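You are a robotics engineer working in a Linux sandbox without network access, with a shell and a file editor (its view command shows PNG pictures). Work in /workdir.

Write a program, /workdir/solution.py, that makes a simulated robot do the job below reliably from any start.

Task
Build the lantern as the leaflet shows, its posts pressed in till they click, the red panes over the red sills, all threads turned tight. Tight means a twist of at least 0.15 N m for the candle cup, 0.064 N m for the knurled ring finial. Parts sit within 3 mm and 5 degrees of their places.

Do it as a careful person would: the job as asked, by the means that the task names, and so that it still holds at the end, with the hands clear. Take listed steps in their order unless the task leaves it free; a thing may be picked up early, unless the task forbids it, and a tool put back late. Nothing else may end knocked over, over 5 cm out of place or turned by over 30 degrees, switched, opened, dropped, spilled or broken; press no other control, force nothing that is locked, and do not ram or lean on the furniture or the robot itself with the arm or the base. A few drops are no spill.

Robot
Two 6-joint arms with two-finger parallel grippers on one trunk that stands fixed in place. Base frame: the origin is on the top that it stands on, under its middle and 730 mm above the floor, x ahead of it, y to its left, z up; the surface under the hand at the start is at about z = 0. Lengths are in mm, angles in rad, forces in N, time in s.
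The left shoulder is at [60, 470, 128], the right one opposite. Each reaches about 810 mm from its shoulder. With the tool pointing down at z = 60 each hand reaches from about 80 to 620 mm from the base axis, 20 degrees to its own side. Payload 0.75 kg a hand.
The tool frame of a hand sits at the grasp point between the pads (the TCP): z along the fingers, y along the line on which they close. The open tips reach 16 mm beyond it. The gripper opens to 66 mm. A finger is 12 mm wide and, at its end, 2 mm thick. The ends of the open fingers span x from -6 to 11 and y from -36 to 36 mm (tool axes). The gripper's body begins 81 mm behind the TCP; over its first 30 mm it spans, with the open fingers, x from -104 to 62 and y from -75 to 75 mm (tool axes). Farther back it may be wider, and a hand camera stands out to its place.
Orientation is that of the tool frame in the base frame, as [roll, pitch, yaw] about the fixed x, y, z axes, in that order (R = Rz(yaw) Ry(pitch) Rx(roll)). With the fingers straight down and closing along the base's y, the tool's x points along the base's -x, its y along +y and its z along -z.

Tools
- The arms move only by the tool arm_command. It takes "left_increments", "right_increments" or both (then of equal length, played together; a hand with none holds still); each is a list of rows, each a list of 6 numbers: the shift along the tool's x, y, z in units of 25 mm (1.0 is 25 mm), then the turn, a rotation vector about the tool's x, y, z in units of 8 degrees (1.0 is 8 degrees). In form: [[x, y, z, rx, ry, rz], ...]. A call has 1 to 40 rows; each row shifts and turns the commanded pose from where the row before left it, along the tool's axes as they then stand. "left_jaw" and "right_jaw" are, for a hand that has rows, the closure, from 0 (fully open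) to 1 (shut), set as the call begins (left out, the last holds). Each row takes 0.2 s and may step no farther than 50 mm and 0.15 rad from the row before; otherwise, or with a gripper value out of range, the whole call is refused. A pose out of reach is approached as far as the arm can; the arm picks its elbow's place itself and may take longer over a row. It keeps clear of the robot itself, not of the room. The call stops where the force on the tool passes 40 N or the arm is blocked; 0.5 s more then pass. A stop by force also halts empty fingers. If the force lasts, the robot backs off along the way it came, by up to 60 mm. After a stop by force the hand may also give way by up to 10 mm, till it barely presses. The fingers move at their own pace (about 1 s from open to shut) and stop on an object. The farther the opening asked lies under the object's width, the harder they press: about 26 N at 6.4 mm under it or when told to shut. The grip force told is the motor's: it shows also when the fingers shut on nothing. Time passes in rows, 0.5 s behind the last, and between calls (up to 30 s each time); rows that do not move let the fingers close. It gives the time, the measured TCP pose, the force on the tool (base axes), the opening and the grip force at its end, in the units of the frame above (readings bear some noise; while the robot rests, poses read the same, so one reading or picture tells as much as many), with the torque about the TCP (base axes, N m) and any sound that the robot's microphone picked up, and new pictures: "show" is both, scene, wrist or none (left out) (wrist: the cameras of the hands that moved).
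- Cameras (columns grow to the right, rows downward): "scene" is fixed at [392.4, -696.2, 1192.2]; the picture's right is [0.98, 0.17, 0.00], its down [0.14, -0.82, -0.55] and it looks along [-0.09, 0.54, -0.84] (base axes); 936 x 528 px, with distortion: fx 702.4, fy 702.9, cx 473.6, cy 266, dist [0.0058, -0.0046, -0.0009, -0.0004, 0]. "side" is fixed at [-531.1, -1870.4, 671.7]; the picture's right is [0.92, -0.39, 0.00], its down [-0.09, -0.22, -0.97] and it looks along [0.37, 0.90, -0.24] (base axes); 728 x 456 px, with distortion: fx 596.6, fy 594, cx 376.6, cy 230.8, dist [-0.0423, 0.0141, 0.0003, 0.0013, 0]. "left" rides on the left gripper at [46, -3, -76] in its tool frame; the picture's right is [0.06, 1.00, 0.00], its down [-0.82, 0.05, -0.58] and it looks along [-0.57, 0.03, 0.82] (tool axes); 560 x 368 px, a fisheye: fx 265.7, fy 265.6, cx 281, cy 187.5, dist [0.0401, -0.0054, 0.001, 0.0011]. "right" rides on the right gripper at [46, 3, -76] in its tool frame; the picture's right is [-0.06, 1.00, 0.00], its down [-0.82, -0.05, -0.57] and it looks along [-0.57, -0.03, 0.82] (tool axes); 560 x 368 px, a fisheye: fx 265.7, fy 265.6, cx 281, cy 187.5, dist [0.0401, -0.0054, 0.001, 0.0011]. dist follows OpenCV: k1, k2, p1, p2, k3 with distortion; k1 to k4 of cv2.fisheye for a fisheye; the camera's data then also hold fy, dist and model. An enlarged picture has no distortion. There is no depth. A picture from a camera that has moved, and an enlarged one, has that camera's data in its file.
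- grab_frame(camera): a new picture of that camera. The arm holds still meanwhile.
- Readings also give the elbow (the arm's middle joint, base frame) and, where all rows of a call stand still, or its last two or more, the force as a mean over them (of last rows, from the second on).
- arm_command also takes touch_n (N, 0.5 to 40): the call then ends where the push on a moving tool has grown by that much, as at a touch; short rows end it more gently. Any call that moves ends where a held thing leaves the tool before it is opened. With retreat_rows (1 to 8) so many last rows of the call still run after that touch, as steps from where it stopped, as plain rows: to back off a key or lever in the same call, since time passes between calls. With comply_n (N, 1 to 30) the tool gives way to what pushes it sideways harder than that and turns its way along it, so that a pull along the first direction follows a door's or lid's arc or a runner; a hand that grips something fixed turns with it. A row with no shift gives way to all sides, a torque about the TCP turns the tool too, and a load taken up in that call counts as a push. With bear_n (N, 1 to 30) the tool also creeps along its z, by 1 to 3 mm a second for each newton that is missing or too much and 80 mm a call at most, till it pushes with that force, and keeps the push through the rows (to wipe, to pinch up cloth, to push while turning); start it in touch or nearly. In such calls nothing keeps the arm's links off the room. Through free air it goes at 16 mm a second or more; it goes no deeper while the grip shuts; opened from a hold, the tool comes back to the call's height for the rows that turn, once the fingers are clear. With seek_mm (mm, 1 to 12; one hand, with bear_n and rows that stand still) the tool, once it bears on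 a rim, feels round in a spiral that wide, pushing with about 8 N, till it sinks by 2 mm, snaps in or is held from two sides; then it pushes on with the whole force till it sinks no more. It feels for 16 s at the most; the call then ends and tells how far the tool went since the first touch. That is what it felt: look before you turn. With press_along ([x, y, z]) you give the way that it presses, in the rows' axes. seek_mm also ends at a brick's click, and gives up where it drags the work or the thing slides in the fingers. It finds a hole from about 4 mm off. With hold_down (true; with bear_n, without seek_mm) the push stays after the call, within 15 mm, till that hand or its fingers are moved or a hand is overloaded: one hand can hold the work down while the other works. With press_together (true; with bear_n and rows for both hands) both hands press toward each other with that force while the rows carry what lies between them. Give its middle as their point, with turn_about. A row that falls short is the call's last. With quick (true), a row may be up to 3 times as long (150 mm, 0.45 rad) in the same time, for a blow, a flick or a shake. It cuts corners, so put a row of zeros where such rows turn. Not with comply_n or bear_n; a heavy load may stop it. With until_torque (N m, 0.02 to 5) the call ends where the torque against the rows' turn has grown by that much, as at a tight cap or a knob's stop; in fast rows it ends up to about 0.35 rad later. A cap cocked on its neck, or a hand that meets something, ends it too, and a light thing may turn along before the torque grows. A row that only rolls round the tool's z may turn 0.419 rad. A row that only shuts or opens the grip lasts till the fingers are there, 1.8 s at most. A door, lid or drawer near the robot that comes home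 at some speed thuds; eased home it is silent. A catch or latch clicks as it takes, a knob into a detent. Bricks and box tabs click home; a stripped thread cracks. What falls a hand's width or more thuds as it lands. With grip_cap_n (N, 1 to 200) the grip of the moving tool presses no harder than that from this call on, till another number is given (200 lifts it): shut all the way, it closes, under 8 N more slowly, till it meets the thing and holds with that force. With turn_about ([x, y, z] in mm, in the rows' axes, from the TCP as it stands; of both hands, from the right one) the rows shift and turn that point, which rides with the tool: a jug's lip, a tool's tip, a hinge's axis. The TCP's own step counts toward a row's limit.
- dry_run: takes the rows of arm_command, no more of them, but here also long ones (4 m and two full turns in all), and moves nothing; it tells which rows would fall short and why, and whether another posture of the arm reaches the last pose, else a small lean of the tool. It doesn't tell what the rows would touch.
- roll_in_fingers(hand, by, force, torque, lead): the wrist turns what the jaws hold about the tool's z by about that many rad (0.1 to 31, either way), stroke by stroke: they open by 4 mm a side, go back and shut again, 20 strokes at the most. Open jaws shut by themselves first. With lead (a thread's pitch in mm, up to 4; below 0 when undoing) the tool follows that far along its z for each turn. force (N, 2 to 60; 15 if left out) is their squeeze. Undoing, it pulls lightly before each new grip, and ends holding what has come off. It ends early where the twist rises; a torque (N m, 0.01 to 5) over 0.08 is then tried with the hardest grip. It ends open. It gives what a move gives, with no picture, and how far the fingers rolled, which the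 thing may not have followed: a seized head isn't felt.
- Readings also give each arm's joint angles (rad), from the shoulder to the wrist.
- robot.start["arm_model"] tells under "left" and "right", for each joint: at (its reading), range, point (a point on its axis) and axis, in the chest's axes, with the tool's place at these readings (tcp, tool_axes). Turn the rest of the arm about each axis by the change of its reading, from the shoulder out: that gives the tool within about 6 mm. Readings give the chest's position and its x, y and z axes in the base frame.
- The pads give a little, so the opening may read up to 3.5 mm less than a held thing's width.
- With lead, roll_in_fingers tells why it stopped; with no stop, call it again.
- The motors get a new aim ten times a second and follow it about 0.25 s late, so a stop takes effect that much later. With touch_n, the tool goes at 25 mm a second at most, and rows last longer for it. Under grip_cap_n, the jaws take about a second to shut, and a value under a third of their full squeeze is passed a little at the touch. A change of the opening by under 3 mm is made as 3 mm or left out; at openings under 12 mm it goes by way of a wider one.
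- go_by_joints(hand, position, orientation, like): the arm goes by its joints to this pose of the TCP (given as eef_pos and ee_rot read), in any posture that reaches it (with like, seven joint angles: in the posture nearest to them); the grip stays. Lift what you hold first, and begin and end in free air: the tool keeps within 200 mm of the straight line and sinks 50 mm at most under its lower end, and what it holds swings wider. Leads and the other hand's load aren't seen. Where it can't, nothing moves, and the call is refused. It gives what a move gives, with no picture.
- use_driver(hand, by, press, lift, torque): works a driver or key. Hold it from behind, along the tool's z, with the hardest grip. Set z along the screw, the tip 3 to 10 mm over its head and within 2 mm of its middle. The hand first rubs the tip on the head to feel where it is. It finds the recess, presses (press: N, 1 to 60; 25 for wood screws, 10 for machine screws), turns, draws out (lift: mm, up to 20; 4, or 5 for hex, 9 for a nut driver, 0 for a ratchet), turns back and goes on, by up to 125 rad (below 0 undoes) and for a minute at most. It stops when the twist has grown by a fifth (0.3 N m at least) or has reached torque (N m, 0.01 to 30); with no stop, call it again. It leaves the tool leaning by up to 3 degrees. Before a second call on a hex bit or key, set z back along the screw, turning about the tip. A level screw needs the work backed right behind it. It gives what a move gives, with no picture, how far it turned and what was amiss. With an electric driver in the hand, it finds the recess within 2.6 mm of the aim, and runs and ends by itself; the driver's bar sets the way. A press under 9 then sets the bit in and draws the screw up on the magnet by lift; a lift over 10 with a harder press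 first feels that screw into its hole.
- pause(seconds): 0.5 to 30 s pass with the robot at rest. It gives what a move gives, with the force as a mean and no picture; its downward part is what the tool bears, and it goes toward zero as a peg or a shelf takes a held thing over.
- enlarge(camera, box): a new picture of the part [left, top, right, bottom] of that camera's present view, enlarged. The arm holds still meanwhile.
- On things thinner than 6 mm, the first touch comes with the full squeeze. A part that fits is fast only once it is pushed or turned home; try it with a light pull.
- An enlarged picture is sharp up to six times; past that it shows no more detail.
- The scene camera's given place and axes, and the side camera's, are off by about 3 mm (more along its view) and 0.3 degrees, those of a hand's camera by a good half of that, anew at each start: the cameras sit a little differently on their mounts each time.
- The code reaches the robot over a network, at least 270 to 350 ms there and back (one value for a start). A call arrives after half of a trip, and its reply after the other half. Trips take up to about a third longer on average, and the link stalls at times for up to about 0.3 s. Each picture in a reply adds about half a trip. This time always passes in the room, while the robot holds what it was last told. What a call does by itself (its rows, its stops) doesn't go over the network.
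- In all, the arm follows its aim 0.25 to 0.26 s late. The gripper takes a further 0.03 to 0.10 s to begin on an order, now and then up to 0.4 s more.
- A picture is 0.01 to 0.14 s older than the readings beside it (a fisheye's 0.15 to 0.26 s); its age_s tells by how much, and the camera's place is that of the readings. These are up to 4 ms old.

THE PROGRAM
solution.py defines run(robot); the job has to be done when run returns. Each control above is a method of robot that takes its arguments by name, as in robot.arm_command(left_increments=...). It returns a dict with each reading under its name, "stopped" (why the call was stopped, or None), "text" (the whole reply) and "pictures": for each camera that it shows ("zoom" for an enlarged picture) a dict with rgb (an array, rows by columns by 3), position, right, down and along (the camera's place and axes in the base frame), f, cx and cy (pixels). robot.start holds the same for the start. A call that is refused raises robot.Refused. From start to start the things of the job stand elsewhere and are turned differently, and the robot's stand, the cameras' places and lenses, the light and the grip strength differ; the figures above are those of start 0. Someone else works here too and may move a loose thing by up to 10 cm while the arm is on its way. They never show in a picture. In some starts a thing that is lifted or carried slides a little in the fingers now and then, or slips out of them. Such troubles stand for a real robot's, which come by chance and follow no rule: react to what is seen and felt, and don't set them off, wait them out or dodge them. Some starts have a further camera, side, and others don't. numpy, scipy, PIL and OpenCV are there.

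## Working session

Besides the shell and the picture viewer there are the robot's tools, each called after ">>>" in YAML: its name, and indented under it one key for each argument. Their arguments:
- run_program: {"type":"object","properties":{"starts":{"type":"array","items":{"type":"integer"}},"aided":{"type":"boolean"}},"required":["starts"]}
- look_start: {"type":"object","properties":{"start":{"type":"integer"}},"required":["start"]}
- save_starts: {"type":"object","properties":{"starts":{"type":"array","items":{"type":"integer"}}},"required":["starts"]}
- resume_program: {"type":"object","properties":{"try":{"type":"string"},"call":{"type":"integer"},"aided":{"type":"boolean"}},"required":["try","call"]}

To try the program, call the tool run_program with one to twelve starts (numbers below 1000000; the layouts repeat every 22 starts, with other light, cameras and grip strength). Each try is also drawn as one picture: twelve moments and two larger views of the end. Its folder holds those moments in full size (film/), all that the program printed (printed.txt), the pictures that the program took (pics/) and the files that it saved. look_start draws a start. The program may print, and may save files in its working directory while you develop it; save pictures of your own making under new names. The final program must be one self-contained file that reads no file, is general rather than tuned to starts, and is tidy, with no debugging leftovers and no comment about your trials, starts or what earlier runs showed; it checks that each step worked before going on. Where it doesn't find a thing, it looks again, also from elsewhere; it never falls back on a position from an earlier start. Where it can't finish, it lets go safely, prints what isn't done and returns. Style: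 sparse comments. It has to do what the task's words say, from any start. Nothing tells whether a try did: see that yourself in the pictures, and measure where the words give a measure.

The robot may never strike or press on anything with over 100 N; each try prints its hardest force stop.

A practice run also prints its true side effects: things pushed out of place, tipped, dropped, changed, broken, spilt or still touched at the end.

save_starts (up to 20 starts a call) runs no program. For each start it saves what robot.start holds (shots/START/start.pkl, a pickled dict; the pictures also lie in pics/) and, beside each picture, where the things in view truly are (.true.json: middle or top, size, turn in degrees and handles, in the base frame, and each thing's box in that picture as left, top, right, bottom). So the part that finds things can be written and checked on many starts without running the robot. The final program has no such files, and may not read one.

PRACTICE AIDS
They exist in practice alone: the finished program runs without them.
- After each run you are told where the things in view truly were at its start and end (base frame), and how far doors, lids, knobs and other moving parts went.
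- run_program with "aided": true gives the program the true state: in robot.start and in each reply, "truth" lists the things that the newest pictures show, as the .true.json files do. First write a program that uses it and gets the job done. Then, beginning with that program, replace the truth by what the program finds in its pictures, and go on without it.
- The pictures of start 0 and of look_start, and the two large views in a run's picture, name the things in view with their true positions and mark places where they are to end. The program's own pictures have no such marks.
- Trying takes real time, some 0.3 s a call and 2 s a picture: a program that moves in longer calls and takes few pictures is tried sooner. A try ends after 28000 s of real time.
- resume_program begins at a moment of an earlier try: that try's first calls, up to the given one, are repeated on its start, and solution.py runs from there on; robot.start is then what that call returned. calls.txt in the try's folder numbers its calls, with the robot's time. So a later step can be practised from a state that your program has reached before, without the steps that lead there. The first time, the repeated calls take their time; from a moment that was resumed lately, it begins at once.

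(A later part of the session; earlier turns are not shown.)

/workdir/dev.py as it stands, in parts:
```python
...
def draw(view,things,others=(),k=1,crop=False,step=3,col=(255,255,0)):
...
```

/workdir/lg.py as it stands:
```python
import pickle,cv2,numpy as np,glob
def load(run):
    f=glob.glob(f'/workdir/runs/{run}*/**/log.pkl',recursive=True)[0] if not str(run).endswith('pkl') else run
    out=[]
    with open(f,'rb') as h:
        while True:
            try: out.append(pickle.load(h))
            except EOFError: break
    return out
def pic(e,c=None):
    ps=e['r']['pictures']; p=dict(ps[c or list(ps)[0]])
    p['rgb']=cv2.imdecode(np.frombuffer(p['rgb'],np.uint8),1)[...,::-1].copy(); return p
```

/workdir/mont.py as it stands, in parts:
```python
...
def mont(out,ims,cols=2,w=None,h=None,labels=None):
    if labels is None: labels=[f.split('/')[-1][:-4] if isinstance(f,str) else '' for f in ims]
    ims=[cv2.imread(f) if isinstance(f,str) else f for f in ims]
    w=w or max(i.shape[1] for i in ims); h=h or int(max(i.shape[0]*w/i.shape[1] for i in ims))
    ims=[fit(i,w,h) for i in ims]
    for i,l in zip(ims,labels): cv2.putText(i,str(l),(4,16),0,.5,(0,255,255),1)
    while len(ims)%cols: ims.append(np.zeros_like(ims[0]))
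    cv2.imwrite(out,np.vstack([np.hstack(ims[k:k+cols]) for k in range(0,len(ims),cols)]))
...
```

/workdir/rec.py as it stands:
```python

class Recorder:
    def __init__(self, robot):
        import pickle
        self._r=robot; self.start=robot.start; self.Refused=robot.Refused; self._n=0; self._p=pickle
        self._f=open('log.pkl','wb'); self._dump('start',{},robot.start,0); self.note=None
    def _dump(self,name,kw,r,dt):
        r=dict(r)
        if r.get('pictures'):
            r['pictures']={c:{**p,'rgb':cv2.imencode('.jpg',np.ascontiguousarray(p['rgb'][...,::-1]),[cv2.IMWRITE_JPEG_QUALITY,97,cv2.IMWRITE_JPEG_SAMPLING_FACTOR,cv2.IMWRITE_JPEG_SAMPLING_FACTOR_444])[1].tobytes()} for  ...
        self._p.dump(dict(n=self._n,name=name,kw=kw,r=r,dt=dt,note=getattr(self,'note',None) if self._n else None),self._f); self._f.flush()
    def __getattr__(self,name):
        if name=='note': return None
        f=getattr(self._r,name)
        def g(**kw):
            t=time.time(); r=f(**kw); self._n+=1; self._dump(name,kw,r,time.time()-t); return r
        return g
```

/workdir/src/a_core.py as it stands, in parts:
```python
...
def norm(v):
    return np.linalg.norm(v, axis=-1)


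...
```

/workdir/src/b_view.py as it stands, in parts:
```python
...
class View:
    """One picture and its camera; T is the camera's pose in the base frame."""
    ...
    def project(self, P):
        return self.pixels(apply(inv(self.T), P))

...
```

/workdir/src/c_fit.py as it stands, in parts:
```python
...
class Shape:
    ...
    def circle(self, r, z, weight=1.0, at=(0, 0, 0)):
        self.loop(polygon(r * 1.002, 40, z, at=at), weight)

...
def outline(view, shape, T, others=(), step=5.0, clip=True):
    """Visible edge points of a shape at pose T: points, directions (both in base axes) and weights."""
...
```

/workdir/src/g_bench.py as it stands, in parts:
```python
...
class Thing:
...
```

>>> run_program:
  starts: [0,1,2,3,6,7,8,16]

```text
start 0: the program ran to its end; ended at 94 s after 37 calls; force stops 0; side effects: none; picture: runs/012_start0/film.png
truly, at the start (base frame, mm): red glass pane middle [281.0, -101.0, 60.0], turned -87.0 degrees; brass flower panel middle [286.0, -191.0, 60.0], turned -87.0 degrees; red glass pane middle [356.0, -97.0, 60.0], turned -87.0 degrees; brass flower panel middle [361.0, -187.0, 60.0], turned -87.0 degrees; red glass pane middle [430.0, -92.0, 60.0], turned -87.0 degrees; brass flower panel middle [436.0, -182.0, 60.0], turned -87.0 degrees; pillar candle middle [239.0, -332.0, 23.0], turned -111.0 degrees; crown ring middle [427.0, 286.0, 15.0], turned -87.0 degrees; lantern dome middle [380.0, 527.0, 55.0], turned -167.0 degrees; fluted post middle [235.0, 262.0, 73.0], turned -87.0 degrees; fluted post middle [232.0, 322.0, 73.0], turned -87.0 degrees; fluted post middle [228.0, 381.0, 73.0], turned -87.0 degrees; fluted post middle [300.0, 266.0, 73.0], turned -87.0 degrees;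 fluted post middle [297.0, 326.0, 73.0], turned -87.0 degrees; fluted post middle [293.0, 385.0, 73.0], turned -87.0 degrees; candle cup middle [90.0, 333.0, 15.0], turned 16.0 degrees
truly, at the end (base frame, mm): red glass pane middle [281.0, -101.0, 60.0], turned -87.0 degrees; brass flower panel middle [286.0, -191.0, 60.0], turned -87.0 degrees; red glass pane middle [356.0, -97.0, 60.0], turned -87.0 degrees; brass flower panel middle [361.0, -187.0, 60.0], turned -87.0 degrees; red glass pane middle [430.0, -92.0, 60.0], turned -87.0 degrees; brass flower panel middle [436.0, -182.0, 60.0], turned -87.0 degrees; pillar candle middle [239.0, -332.0, 23.0], turned -111.0 degrees; crown ring middle [427.0, 286.0, 15.0], turned -87.0 degrees; lantern dome middle [380.0, 527.0, 55.0], turned -167.0 degrees; fluted post middle [235.0, 262.0, 73.0], turned -87.0 degrees; fluted post middle [232.0, 322.0, 73.0], turned -87.0 degrees; fluted post middle [228.0, 381.0, 73.0], turned -87.0 degrees; fluted post middle [300.0, 266.0, 73.0], turned -87.0 degrees; fluted post middle [297.0, 326.0, 73.0], turned -87.0 degrees; fluted post middle [293.0, 385.0, 73.0], turned -87.0 degrees; candle cup middle [90.0, 333.0, 15.0], turned 16.0 degrees

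start 1: the program ran to its end; ended at 104 s after 29 calls; force stops 0; side effects: none; picture: runs/012_start1/film.png
truly, at the start (base frame, mm): red glass pane middle [289.0, -181.0, 60.0], turned -91.0 degrees; brass flower panel middle [288.0, -271.0, 60.0], turned -91.0 degrees; red glass pane middle [364.0, -182.0, 60.0], turned -91.0 degrees; brass flower panel middle [363.0, -272.0, 60.0], turned -91.0 degrees; red glass pane middle [439.0, -183.0, 60.0], turned -91.0 degrees; brass flower panel middle [438.0, -273.0, 60.0], turned -91.0 degrees; pillar candle middle [230.0, -428.0, 18.0], turned 177.0 degrees; crown ring middle [464.0, 194.0, 15.0], turned -91.0 degrees; lantern dome middle [510.0, 395.0, 57.0], turned -47.0 degrees; fluted post middle [271.0, 184.0, 73.0], turned -91.0 degrees; fluted post middle [272.0, 244.0, 73.0], turned -91.0 degrees; fluted post middle [273.0, 304.0, 73.0], turned -91.0 degrees; fluted post middle [336.0, 183.0, 73.0], turned -91.0 degrees; fluted post middle [337.0, 243.0, 73.0], turned -91.0 degrees; fluted post middle [337.0, 303.0, 73.0], turned -91.0 degrees; candle cup middle [256.0, 443.0, 15.0], turned -81.0 degrees
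truly, at the end (base frame, mm): red glass pane middle [289.0, -181.0, 60.0], turned -91.0 degrees; brass flower panel middle [288.0, -271.0, 60.0], turned -91.0 degrees; red glass pane middle [364.0, -182.0, 60.0], turned -91.0 degrees; brass flower panel middle [363.0, -272.0, 60.0], turned -91.0 degrees; red glass pane middle [439.0, -183.0, 60.0], turned -91.0 degrees; brass flower panel middle [438.0, -273.0, 60.0], turned -91.0 degrees; pillar candle middle [230.0, -428.0, 18.0], turned 177.0 degrees; crown ring middle [464.0, 194.0, 15.0], turned -91.0 degrees; lantern dome middle [510.0, 395.0, 57.0], turned -47.0 degrees; fluted post middle [271.0, 184.0, 73.0], turned -91.0 degrees; fluted post middle [272.0, 244.0, 73.0], turned -91.0 degrees; fluted post middle [273.0, 304.0, 73.0], turned -91.0 degrees; fluted post middle [336.0, 183.0, 73.0], turned -91.0 degrees; fluted post middle [337.0, 243.0, 73.0], turned -91.0 degrees; fluted post middle [337.0, 303.0, 73.0], turned -91.0 degrees; candle cup middle [256.0, 443.0, 15.0], turned -81.0 degrees

start 2: the program ran to its end; ended at 88 s after 31 calls; force stops 0; side effects: none; picture: runs/012_start2/film.png
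truly, at the start (base frame, mm): red glass pane middle [270.0, -135.0, 60.0], turned -92.0 degrees; brass flower panel middle [266.0, -225.0, 60.0], turned -92.0 degrees; red glass pane middle [345.0, -138.0, 60.0], turned -92.0 degrees; brass flower panel middle [341.0, -228.0, 60.0], turned -92.0 degrees; red glass pane middle [420.0, -141.0, 60.0], turned -92.0 degrees; brass flower panel middle [416.0, -231.0, 60.0], turned -92.0 degrees; pillar candle middle [135.0, -329.0, 18.0], turned 90.0 degrees; crown ring middle [454.0, 236.0, 15.0], turned -92.0 degrees; lantern dome middle [458.0, 479.0, 55.0], turned -13.0 degrees; fluted post middle [261.0, 231.0, 73.0], turned -92.0 degrees; fluted post middle [264.0, 291.0, 73.0], turned -92.0 degrees; fluted post middle [266.0, 351.0, 73.0], turned -92.0 degrees; fluted post middle [326.0, 228.0, 73.0], turned -92.0 degrees; fluted post middle [328.0, 288.0, 73.0], turned -92.0 degrees; fluted post middle [331.0, 348.0, 73.0], turned -92.0 degrees; candle cup middle [216.0, 492.0, 15.0], turned 153.0 degrees
truly, at the end (base frame, mm): red glass pane middle [270.0, -135.0, 60.0], turned -92.0 degrees; brass flower panel middle [266.0, -225.0, 60.0], turned -92.0 degrees; red glass pane middle [345.0, -138.0, 60.0], turned -92.0 degrees; brass flower panel middle [341.0, -228.0, 60.0], turned -92.0 degrees; red glass pane middle [420.0, -141.0, 60.0], turned -92.0 degrees; brass flower panel middle [416.0, -231.0, 60.0], turned -92.0 degrees; pillar candle middle [135.0, -329.0, 18.0], turned 90.0 degrees; crown ring middle [454.0, 236.0, 15.0], turned -92.0 degrees; lantern dome middle [458.0, 479.0, 55.0], turned -13.0 degrees; fluted post middle [261.0, 231.0, 73.0], turned -92.0 degrees; fluted post middle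 [264.0, 291.0, 73.0], turned -92.0 degrees; fluted post middle [266.0, 351.0, 73.0], turned -92.0 degrees; fluted post middle [326.0, 228.0, 73.0], turned -92.0 degrees; fluted post middle [328.0, 288.0, 73.0], turned -92.0 degrees; fluted post middle [331.0, 348.0, 73.0], turned -92.0 degrees; candle cup middle [216.0, 492.0, 15.0], turned 153.0 degrees

start 3: the program ran to its end; ended at 125 s after 42 calls; force stops 0; side effects: none; picture: runs/012_start3/film.png
truly, at the start (base frame, mm): red glass pane middle [260.0, -203.0, 60.0], turned -98.0 degrees; brass flower panel middle [247.0, -292.0, 60.0], turned -98.0 degrees; red glass pane middle [334.0, -214.0, 60.0], turned -98.0 degrees; brass flower panel middle [322.0, -303.0, 60.0], turned -98.0 degrees; red glass pane middle [408.0, -224.0, 60.0], turned -98.0 degrees; brass flower panel middle [396.0, -313.0, 60.0], turned -98.0 degrees; pillar candle middle [195.0, -441.0, 23.0], turned -121.0 degrees; crown ring middle [480.0, 147.0, 15.0], turned -98.0 degrees; lantern dome middle [547.0, 385.0, 55.0], turned -33.0 degrees; fluted post middle [287.0, 161.0, 73.0], turned -98.0 degrees; fluted post middle [296.0, 221.0, 73.0], turned -98.0 degrees; fluted post middle [304.0, 280.0, 73.0], turned -98.0 degrees; fluted post middle [352.0, 152.0, 73.0], turned -98.0 degrees; fluted post middle [360.0, 212.0, 73.0], turned -98.0 degrees; fluted post middle [368.0, 271.0, 73.0], turned -98.0 degrees; candle cup middle [211.0, 464.0, 15.0], turned 100.0 degrees
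truly, at the end (base frame, mm): red glass pane middle [260.0, -203.0, 60.0], turned -98.0 degrees; brass flower panel middle [247.0, -292.0, 60.0], turned -98.0 degrees; red glass pane middle [334.0, -214.0, 60.0], turned -98.0 degrees; brass flower panel middle [322.0, -303.0, 60.0], turned -98.0 degrees; red glass pane middle [408.0, -224.0, 60.0], turned -98.0 degrees; brass flower panel middle [396.0, -313.0, 60.0], turned -98.0 degrees; pillar candle middle [195.0, -441.0, 23.0], turned -121.0 degrees; crown ring middle [480.0, 147.0, 15.0], turned -98.0 degrees; lantern dome middle [547.0, 385.0, 55.0], turned -33.0 degrees; fluted post middle [287.0, 161.0, 73.0], turned -98.0 degrees; fluted post middle [296.0, 221.0, 73.0], turned -98.0 degrees; fluted post middle [304.0, 280.0, 73.0], turned -98.0 degrees; fluted post middle [352.0, 152.0, 73.0], turned -98.0 degrees; fluted post middle [360.0, 212.0, 73.0], turned -98.0 degrees; fluted post middle [368.0, 271.0, 73.0], turned -98.0 degrees; candle cup middle [211.0, 464.0, 15.0], turned 100.0 degrees

start 6: the program ran to its end; ended at 65 s after 20 calls; force stops 0; side effects: none; picture: runs/012_start6/film.png
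truly, at the start (base frame, mm): red glass pane middle [272.0, -171.0, 60.0], turned -88.0 degrees; brass flower panel middle [275.0, -261.0, 60.0], turned -88.0 degrees; red glass pane middle [347.0, -169.0, 60.0], turned -88.0 degrees; brass flower panel middle [350.0, -259.0, 60.0], turned -88.0 degrees; red glass pane middle [422.0, -166.0, 60.0], turned -88.0 degrees; brass flower panel middle [425.0, -256.0, 60.0], turned -88.0 degrees; pillar candle middle [152.0, -320.0, 18.0], turned 90.0 degrees; crown ring middle [429.0, 212.0, 15.0], turned -88.0 degrees; lantern dome middle [318.0, 447.0, 55.0], turned 126.0 degrees; fluted post middle [237.0, 193.0, 73.0], turned -88.0 degrees; fluted post middle [235.0, 253.0, 73.0], turned -88.0 degrees; fluted post middle [233.0, 312.0, 73.0], turned -88.0 degrees; fluted post middle [302.0, 195.0, 73.0], turned -88.0 degrees; fluted post middle [300.0, 255.0, 73.0], turned -88.0 degrees; fluted post middle [298.0, 315.0, 73.0], turned -88.0 degrees; candle cup middle [143.0, 327.0, 15.0], turned -12.0 degrees
truly, at the end (base frame, mm): red glass pane middle [272.0, -171.0, 60.0], turned -88.0 degrees; brass flower panel middle [275.0, -261.0, 60.0], turned -88.0 degrees; red glass pane middle [347.0, -169.0, 60.0], turned -88.0 degrees; brass flower panel middle [350.0, -259.0, 60.0], turned -88.0 degrees; red glass pane middle [422.0, -166.0, 60.0], turned -88.0 degrees; brass flower panel middle [425.0, -256.0, 60.0], turned -88.0 degrees; pillar candle middle [152.0, -320.0, 18.0], turned 90.0 degrees; crown ring middle [429.0, 212.0, 15.0], turned -88.0 degrees; lantern dome middle [318.0, 447.0, 55.0], turned 126.0 degrees; fluted post middle [237.0, 193.0, 73.0], turned -88.0 degrees; fluted post middle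 [235.0, 253.0, 73.0], turned -88.0 degrees; fluted post middle [233.0, 312.0, 73.0], turned -88.0 degrees; fluted post middle [302.0, 195.0, 73.0], turned -88.0 degrees; fluted post middle [300.0, 255.0, 73.0], turned -88.0 degrees; fluted post middle [298.0, 315.0, 73.0], turned -88.0 degrees; candle cup middle [143.0, 327.0, 15.0], turned -12.0 degrees
~^^^^^^^^^^^^^^^^^^^^^^^^^^^^^^^^^^^^^^^^^^^^^
  File "solution.py", line 1379, in g
    try: return f(self,*a,**k)
                ~^^^^^^^^^^^^^
  File "solution.py", line 1078, in travel
    raise Trouble('no clear way for the %s arm' % arm.name)
<run_path>.Trouble: no clear way for the left arm

start 7: the program ran to its end; ended at 74 s after 25 calls; force stops 0; side effects: none; picture: runs/012_start7/film.png
truly, at the start (base frame, mm): red glass pane middle [273.0, -142.0, 60.0], turned -93.0 degrees; brass flower panel middle [268.0, -231.0, 60.0], turned -93.0 degrees; red glass pane middle [348.0, -146.0, 60.0], turned -93.0 degrees; brass flower panel middle [343.0, -236.0, 60.0], turned -93.0 degrees; red glass pane middle [423.0, -150.0, 60.0], turned -93.0 degrees; brass flower panel middle [418.0, -240.0, 60.0], turned -93.0 degrees; pillar candle middle [205.0, -374.0, 23.0], turned 59.0 degrees; crown ring middle [463.0, 227.0, 15.0], turned -93.0 degrees; lantern dome middle [507.0, 455.0, 57.0], turned 92.0 degrees; fluted post middle [270.0, 224.0, 73.0], turned -93.0 degrees; fluted post middle [273.0, 284.0, 73.0], turned -93.0 degrees; fluted post middle [276.0, 344.0, 73.0], turned -93.0 degrees; fluted post middle [335.0, 221.0, 73.0], turned -93.0 degrees; fluted post middle [338.0, 280.0, 73.0], turned -93.0 degrees; fluted post middle [341.0, 340.0, 73.0], turned -93.0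 degrees; candle cup middle [220.0, 460.0, 18.0], turned 18.0 degrees
truly, at the end (base frame, mm): red glass pane middle [273.0, -142.0, 60.0], turned -93.0 degrees; brass flower panel middle [268.0, -231.0, 60.0], turned -93.0 degrees; red glass pane middle [348.0, -146.0, 60.0], turned -93.0 degrees; brass flower panel middle [343.0, -236.0, 60.0], turned -93.0 degrees; red glass pane middle [423.0, -150.0, 60.0], turned -93.0 degrees; brass flower panel middle [418.0, -240.0, 60.0], turned -93.0 degrees; pillar candle middle [205.0, -374.0, 23.0], turned 59.0 degrees; crown ring middle [463.0, 227.0, 15.0], turned -93.0 degrees; lantern dome middle [507.0, 455.0, 57.0], turned 92.0 degrees; fluted post middle [270.0, 224.0, 73.0], turned -93.0 degrees; fluted post middle [273.0, 284.0, 73.0], turned -93.0 degrees; fluted post middle [276.0, 344.0, 73.0], turned -93.0 degrees; fluted post middle [335.0, 221.0, 73.0], turned -93.0 degrees; fluted post middle [338.0, 280.0, 73.0], turned -93.0 degrees; fluted post middle [341.0, 340.0, 73.0], turned -93.0 degrees; candle cup middle [220.0, 460.0, 18.0], turned 18.0 degrees

start 8: the program ran to its end; ended at 102 s after 31 calls; force stops 0; side effects: none; picture: runs/012_start8/film.png
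truly, at the start (base frame, mm): red glass pane middle [303.0, -132.0, 60.0], turned -85.0 degrees; brass flower panel middle [311.0, -222.0, 60.0], turned -85.0 degrees; red glass pane middle [378.0, -126.0, 60.0], turned -85.0 degrees; brass flower panel middle [386.0, -216.0, 60.0], turned -85.0 degrees; red glass pane middle [453.0, -119.0, 60.0], turned -85.0 degrees; brass flower panel middle [460.0, -209.0, 60.0], turned -85.0 degrees; pillar candle middle [190.0, -285.0, 18.0], turned -81.0 degrees; crown ring middle [439.0, 259.0, 15.0], turned -85.0 degrees; lantern dome middle [526.0, 458.0, 53.0], turned 21.0 degrees; fluted post middle [248.0, 229.0, 73.0], turned -85.0 degrees; fluted post middle [243.0, 289.0, 73.0], turned -85.0 degrees; fluted post middle [238.0, 349.0, 73.0], turned -85.0 degrees; fluted post middle [313.0, 235.0, 73.0], turned -85.0 degrees; fluted post middle [308.0, 295.0, 73.0], turned -85.0 degrees; fluted post middle [303.0, 354.0, 73.0], turned -85.0 degrees; candle cup middle [209.0, 506.0, 15.0], turned 30.0 degrees
truly, at the end (base frame, mm): red glass pane middle [303.0, -132.0, 60.0], turned -85.0 degrees; brass flower panel middle [311.0, -222.0, 60.0], turned -85.0 degrees; red glass pane middle [378.0, -126.0, 60.0], turned -85.0 degrees; brass flower panel middle [386.0, -216.0, 60.0], turned -85.0 degrees; red glass pane middle [453.0, -119.0, 60.0], turned -85.0 degrees; brass flower panel middle [460.0, -209.0, 60.0], turned -85.0 degrees; pillar candle middle [190.0, -285.0, 18.0], turned -81.0 degrees; crown ring middle [439.0, 259.0, 15.0], turned -85.0 degrees; lantern dome middle [526.0, 458.0, 53.0], turned 21.0 degrees; fluted post middle [248.0, 229.0, 73.0], turned -85.0 degrees; fluted post middle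 [243.0, 289.0, 73.0], turned -85.0 degrees; fluted post middle [238.0, 349.0, 73.0], turned -85.0 degrees; fluted post middle [313.0, 235.0, 73.0], turned -85.0 degrees; fluted post middle [308.0, 295.0, 73.0], turned -85.0 degrees; fluted post middle [303.0, 354.0, 73.0], turned -85.0 degrees; candle cup middle [209.0, 506.0, 15.0], turned 30.0 degrees

start 16: the program ran to its end; ended at 94 s after 31 calls; force stops 0; side effects: none; picture: runs/012_start16/film.png
truly, at the start (base frame, mm): red glass pane middle [253.0, -121.0, 60.0], turned -89.0 degrees; brass flower panel middle [255.0, -211.0, 60.0], turned -89.0 degrees; red glass pane middle [328.0, -119.0, 60.0], turned -89.0 degrees; brass flower panel middle [330.0, -209.0, 60.0], turned -89.0 degrees; red glass pane middle [403.0, -117.0, 60.0], turned -89.0 degrees; brass flower panel middle [405.0, -207.0, 60.0], turned -89.0 degrees; pillar candle middle [216.0, -209.0, 33.0], turned 146.0 degrees; crown ring middle [413.0, 261.0, 15.0], turned -89.0 degrees; lantern dome middle [458.0, 509.0, 53.0], turned -52.0 degrees; fluted post middle [220.0, 244.0, 73.0], turned -89.0 degrees; fluted post middle [219.0, 304.0, 73.0], turned -89.0 degrees; fluted post middle [217.0, 364.0, 73.0], turned -89.0 degrees; fluted post middle [285.0, 245.0, 73.0], turned -89.0 degrees; fluted post middle [284.0, 305.0, 73.0], turned -89.0 degrees; fluted post middle [282.0, 365.0, 73.0], turned -89.0 degrees; candle cup middle [220.0, 471.0, 25.0], turned 39.0 degrees
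truly, at the end (base frame, mm): red glass pane middle [253.0, -121.0, 60.0], turned -89.0 degrees; brass flower panel middle [255.0, -211.0, 60.0], turned -89.0 degrees; red glass pane middle [328.0, -119.0, 60.0], turned -89.0 degrees; brass flower panel middle [330.0, -209.0, 60.0], turned -89.0 degrees; red glass pane middle [403.0, -117.0, 60.0], turned -89.0 degrees; brass flower panel middle [405.0, -207.0, 60.0], turned -89.0 degrees; pillar candle middle [216.0, -209.0, 33.0], turned 146.0 degrees; crown ring middle [413.0, 261.0, 15.0], turned -89.0 degrees; lantern dome middle [458.0, 509.0, 53.0], turned -52.0 degrees; fluted post middle [220.0, 244.0, 73.0], turned -89.0 degrees; fluted post middle [219.0, 304.0, 73.0], turned -89.0 degrees; fluted post middle [217.0, 364.0, 73.0], turned -89.0 degrees; fluted post middle [285.0, 245.0, 73.0], turned -89.0 degrees; fluted post middle [284.0, 305.0, 73.0], turned -89.0 degrees; fluted post middle [282.0, 365.0, 73.0], turned -89.0 degrees; candle cup middle [220.0, 471.0, 25.0], turned 39.0 degrees
```

```bash
cd /workdir; export OMP_NUM_THREADS=1 OPENBLAS_NUM_THREADS=1
cat > runv.py <<'E'
from dev import *
def views(run):
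    L={e['n']:e for e in load(run)}; V,F=pickle.load(open(glob.glob(f'/workdir/runs/{run}*/fits.pkl')[0],'rb')); out={}
    for n,T,bl,th in V:
        v=View(pic(L[n])); v.T=T; v.blockers=[(eval(s),U,m) for s,U,m in bl]; v.n=n; v.zoom=L[n]['name']=='enlarge'; v.cam=L[n]['kw']['camera']
        v.things=[]
        for name,s,U,firm,placed in th:
            t=Thing(name,eval(s),U,None,firm); t.placed=placed; v.things.append(t)
        v.fits=[(eval(s),U,sc) for m,_,s,U,sc in F if m==n]; out[n]=v
    return out
def show(run,ns=None,cols=3,w=560,plain=False,out='v/a.png',kit=True):
    V=views(run); ims=[]; ns=[n for n in (ns or V) if n in V]
    for n in ns:
        v=V[n]; k=w/v.size[0]
        if plain: im=v.rgb[...,::-1].copy()
        else:
            fs=[(s,U) for s,U,_ in v.fits]; known=[(t.shape,t.T) for t in v.things if not any(t.shape is s and norm(t.T[:3,3]-U[:3,3])<30 for s,U in fs)]
            im=draw(v,known if kit else [],fs,k,step=7,col=(0,255,0))
            for s,U in fs:
                P,D,_=outline(v,s,U,known,4)
                for p in (v.project(P)+.5)*k-.5: cv2.circle(im,(int(p[0]*16),int(p[1]*16)),10,(255,0,255),-1,cv2.LINE_AA,4)
        ims.append(im)
    mont(out,ims,cols,w,labels=ns)
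if __name__=='__main__':
    a=sys.argv; show(a[1],eval(a[2]) if len(a)>2 else None,**(eval('dict(%s)'%a[3]) if len(a)>3 else {}))
E
for s in 0 1 2 3 6 7 8 16; do echo "== $s $(grep FOUND runs/012_start$s/log.txt | sed 's/.*FOUND//; s/array//; s/  */ /g' | tr '\n' ';')  looks: $(grep look runs/012_start$s/log.txt | sed 's/.*score //; s/ corr.*//' | tr '\n' ' ')"; done; python runv.py 012_start3 'range(3,30)' 'cols=4,w=420'
```

```text
== 0  dome None; ring (([425., 288., 15.]), 0); candle (([ 239., -331., 26.]), 0); cup (([ 90., 335., 19.]), 0); finial None;  looks: 0.83 0.76 0.77 0.75 0.72 0.77 0.64 0.82 
== 1  dome (([503., 396., 59.]), 0); ring (([456., 196., 14.]), 1); candle None; cup None; finial None;  looks: 0.70 0.67 0.69 0.69 0.62 0.69 0.57 0.73 
== 2  dome None; ring (([454., 238., 16.]), 1); candle None; cup (([215., 494., 20.]), 1); finial None;  looks: 0.70 0.79 0.74 0.66 0.67 0.74 0.69 0.80 
== 3  dome None; ring (([480., 147., 14.]), 0); candle None; cup None; finial None;  looks: 0.72 0.76 0.74 0.73 0.61 0.70 0.65 0.76 
== 6   looks: 0.81 0.77 0.72 0.76 0.64     j.vantage(arm,polygon(60,8,20,at=at),290,75*DEG); view=j.look(arm) 
== 7  dome (([503., 453., 61.]), 0); ring (([460., 225., 15.]), 0); candle (([ 200., -376., 26.]), 0); cup (([217., 459., 22.]), 46); finial (([175., 88., 11.]), 105);  looks: 0.75 0.69 0.77 0.80 0.69 0.79 0.59 0.72 
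== 8  dome None; ring (([440., 261., 14.]), 0); candle (([ 190., -283., 20.]), 88); cup (([213., 506., 20.]), 1); finial (([248., 8., 22.]), 103);  looks: 0.78 0.77 0.79 0.74 0.65 0.77 0.66 0.86 
== 16  dome None; ring (([405., 265., 16.]), 1); candle (([ 211., -207., 35.]), 0); cup (([211., 472., 30.]), 2); finial None;  looks: 0.78 0.74 0.77 0.75 0.73 0.77 0.79 0.78 
```

View /workdir/v/a.png

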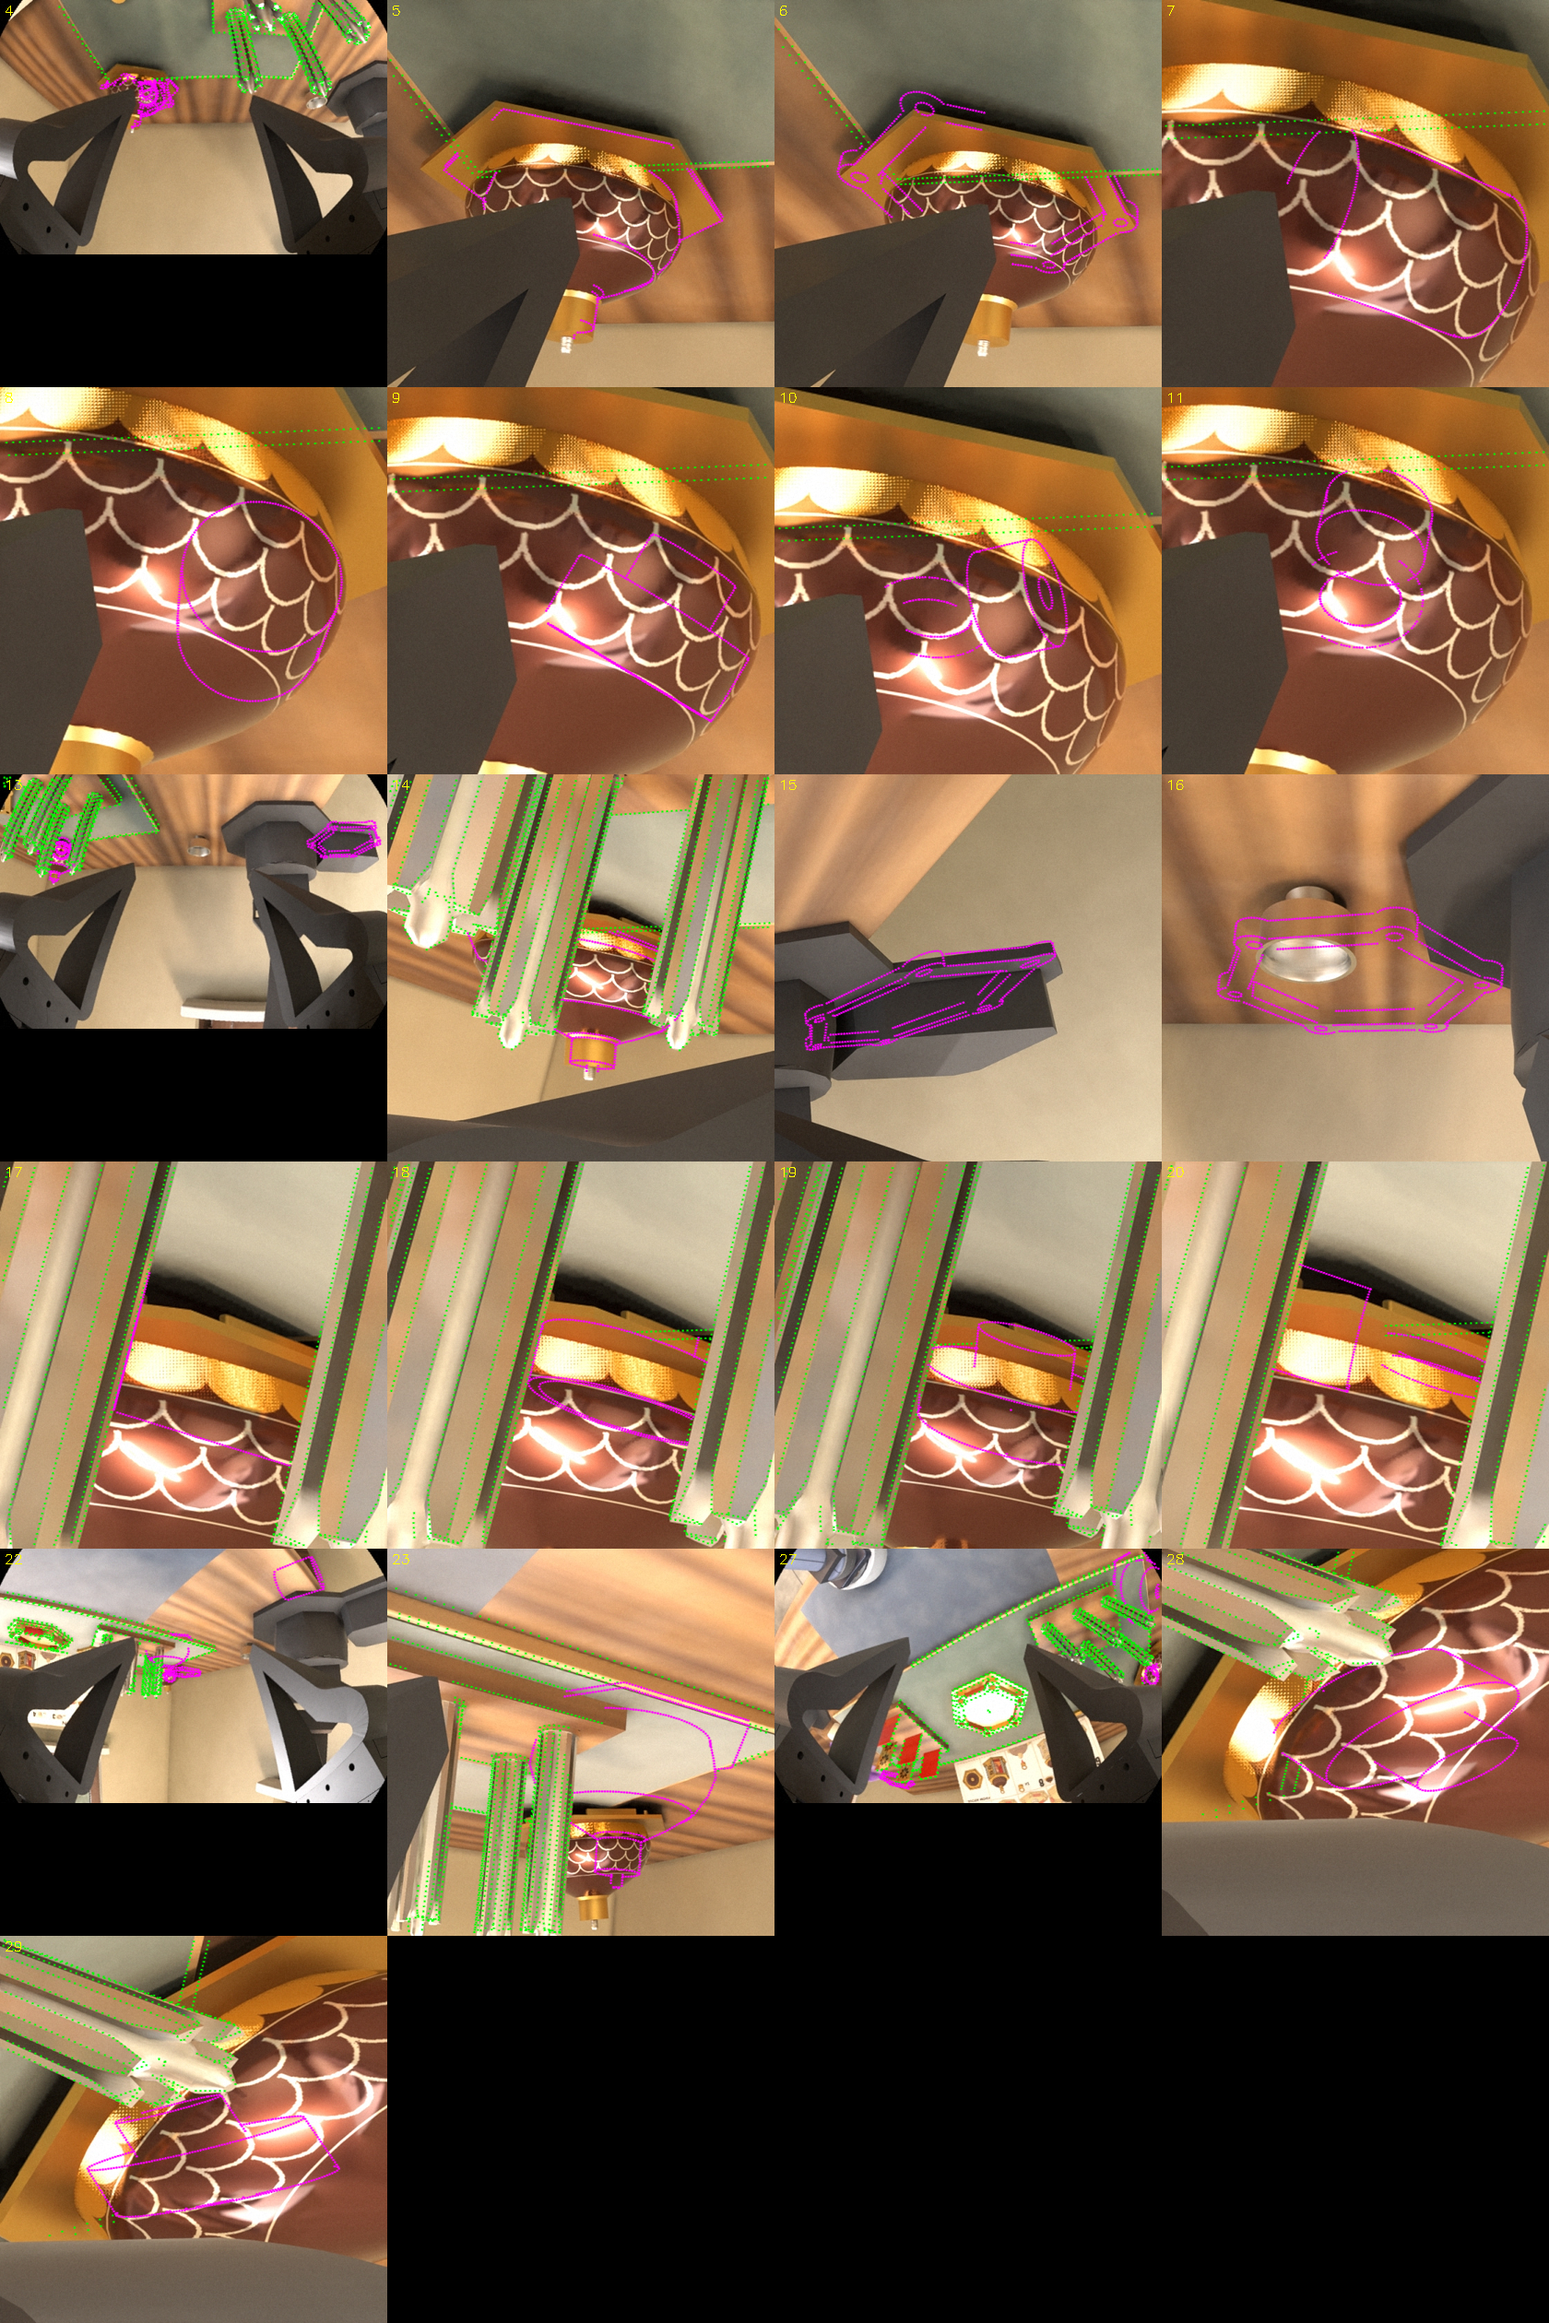

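```bash
cd /workdir && ls && wc -l src/*.py *.py && cat mk.sh && cat src/a_core.py src/b_view.py
```

```text
cal1.py
cal2.py
cal3.py
cal4.py
cal5.py
dev.py
devtools.py
exp1.py
exp2.py
exp3.py
exp4.py
exp5.py
exp6.py
exp7.py
exp8.py
lg.py
m_base.py
m_parts.py
m_parts2.py
mk.sh
mont.py
old
pics
rec.py
runs
runv.py
shots
solution.py
src
start0
t1.py
t2.py
t3.py
tab.py
v
    98 src/a_core.py
    64 src/b_view.py
   263 src/c_fit.py
   139 src/d_parts.py
   261 src/e_arm.py
    43 src/f_kinds.py
   224 src/g_bench.py
    94 src/h_find.py
   117 src/i_hands.py
    30 src/j_job.py
    33 cal1.py
    30 cal2.py
    20 cal3.py
    12 cal4.py
    19 cal5.py
    60 dev.py
    58 devtools.py
    29 exp1.py
    16 exp2.py
    42 exp3.py
    31 exp4.py
    21 exp5.py
    40 exp6.py
    53 exp7.py
    17 exp8.py
    12 lg.py
    28 m_base.py
    78 m_parts.py
    73 m_parts2.py
    13 mont.py
    17 rec.py
    25 runv.py
  1425 solution.py
     6 t1.py
     4 t2.py
    19 t3.py
    17 tab.py
  3531 total
#!/bin/bash
cat src/*.py rec.py devtools.py $1 > solution.py
import cv2
import numpy as np
from scipy.spatial import ConvexHull
from scipy.spatial.transform import Rotation

DEG = np.pi / 180
EX, EY, EZ = np.eye(3)


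class Trouble(Exception):
    """A step did not go as planned."""


# ---------------------------------------------------------------- geometry

def norm(v):
    return np.linalg.norm(v, axis=-1)


def unit(v):
    return np.asarray(v, float) / np.maximum(norm(v), 1e-12)[..., None]


def rot(v):
    v = np.array(v, float)
    return Rotation.from_rotvec(v.reshape(-1, 3)).as_matrix().reshape(v.shape + (3,))


def rotvec(R):
    return Rotation.from_matrix(np.array(R).reshape(-1, 3, 3)).as_rotvec().reshape(R.shape[:-1])


def rx(a):
    return rot(np.multiply.outer(a, EX))


def ry(a):
    return rot(np.multiply.outer(a, EY))


def rz(a):
    return rot(np.multiply.outer(a, EZ))


def pose(R=np.eye(3), p=(0, 0, 0)):
    T = np.zeros(np.broadcast_shapes(np.shape(R)[:-2], np.shape(p)[:-1]) + (4, 4))
    T[..., :3, :3], T[..., :3, 3], T[..., 3, 3] = R, p, 1
    return T


def shift(p):
    return pose(p=p)


def inv(T):
    R = T[..., :3, :3].swapaxes(-1, -2)
    return pose(R, -(R @ T[..., :3, 3:])[..., 0])


def apply(T, P):
    """Points P carried by pose T; many poses give one set of points each."""
    P = np.asarray(P, float)
    return P @ T[..., :3, :3].swapaxes(-1, -2) + (T[..., None, :3, 3] if P.ndim > 1 else T[..., :3, 3])


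def gap(A, B):
    """Shift and turn, in base axes, that take pose A to pose B."""
    turn = rotvec(B[..., :3, :3] @ A[..., :3, :3].swapaxes(-1, -2))
    return np.concatenate([B[..., :3, 3] - A[..., :3, 3], turn], -1)


def moved(T, d):
    return pose(rot(d[..., 3:]) @ T[..., :3, :3], T[..., :3, 3] + d[..., :3])


def wrap(a, period=2 * np.pi):
    return (a + period / 2) % period - period / 2


def heading(v):
    return np.arctan2(v[..., 1], v[..., 0])


def polar(r, a, z=0.0):
    return np.stack(np.broadcast_arrays(r * np.cos(a), r * np.sin(a), z), -1).astype(float)


def around(n):
    return np.arange(n) * 2 * np.pi / n


def grid(*axes):
    return np.stack(np.meshgrid(*axes, indexing='ij'), -1).reshape(-1, len(axes)).astype(float)


def down(yaw=0.0, lean=0.0):
    """Tool axes with the fingers down; the camera looks toward yaw, and lean tips the fingers that way."""
    return rz(yaw) @ ry(np.pi - lean)


# ---------------------------------------------------------------- pictures

class View:
    """One picture and its camera; T is the camera's pose in the base frame."""

    def __init__(self, data):
        self.rgb = data['rgb']
        self.size = np.array(self.rgb.shape[1::-1])
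        self.f = np.array([data['f'], data.get('fy', data['f'])])
        self.c = np.array([data['cx'], data['cy']])
        self.kind, self.dist = data.get('model'), np.array(data.get('dist', ()), float)
        axes = np.array([data['right'], data['down'], data['along']], float).T
        self.T = pose(rot(rotvec(axes)), data['position'])
        self.blockers, self.cache = [], {}

    def pixels(self, C):
        z = np.maximum(C[..., 2:], 1e-3)
        xy = C[..., :2] / z
        if self.kind == 'fisheye':
            r = np.maximum(np.linalg.norm(C[..., :2], axis=-1, keepdims=True), 1e-9)
            t = np.minimum(np.arctan2(r, C[..., 2:]), 1.7)
            xy = C[..., :2] / r * t * np.polyval(np.r_[self.dist[::-1], 1], t * t)
        elif self.kind:
            k1, k2, p1, p2, k3 = self.dist
            x, y = np.moveaxis(np.clip(xy, -1.3, 1.3), -1, 0)
            r2 = x * x + y * y
            g = r2 * (k1 + r2 * (k2 + r2 * k3))
            xy = xy + np.stack([x * g + 2 * p1 * x * y + p2 * (r2 + 2 * x * x),
                                y * g + 2 * p2 * x * y + p1 * (r2 + 2 * y * y)], -1)
        return xy * self.f + self.c

    def project(self, P):
        return self.pixels(apply(inv(self.T), P))

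    def rays(self, uv):
        uv = np.asarray(uv, float)
        flat = uv.reshape(-1, 1, 2)
        K = np.array([[self.f[0], 0, self.c[0]], [0, self.f[1], self.c[1]], [0, 0, 1]])
        if self.kind == 'fisheye':
            xy = cv2.fisheye.undistortPoints(flat, K, self.dist)
        else:
            xy = cv2.undistortPoints(flat, K, self.dist if self.kind else None)
        d = np.c_[xy.reshape(-1, 2), np.ones(len(flat))] @ self.T[:3, :3].T
        return unit(d).reshape(uv.shape[:-1] + (3,))

    def on_plane(self, uv, z):
        d = self.rays(uv)
        return self.T[:3, 3] + d * ((z - self.T[2, 3]) / d[..., 2:])

    def inside(self, uv, margin=0):
        return ((uv >= margin) & (uv <= self.size - 1 - margin)).all(-1)

    def scale(self, p):
        """Pixels to the millimetre at point p."""
        C = apply(inv(self.T), p)
        return self.f[0] / max(np.linalg.norm(C) if self.kind == 'fisheye' else C[2], 1)

    def box(self, points, margin=4):
        uv = self.project(points)
        lo = np.clip(uv.min(0) - margin, 0, self.size - 24)
        hi = np.clip(uv.max(0) + margin, lo + 24, self.size)
        return [int(v) for v in np.r_[lo, hi]]
```

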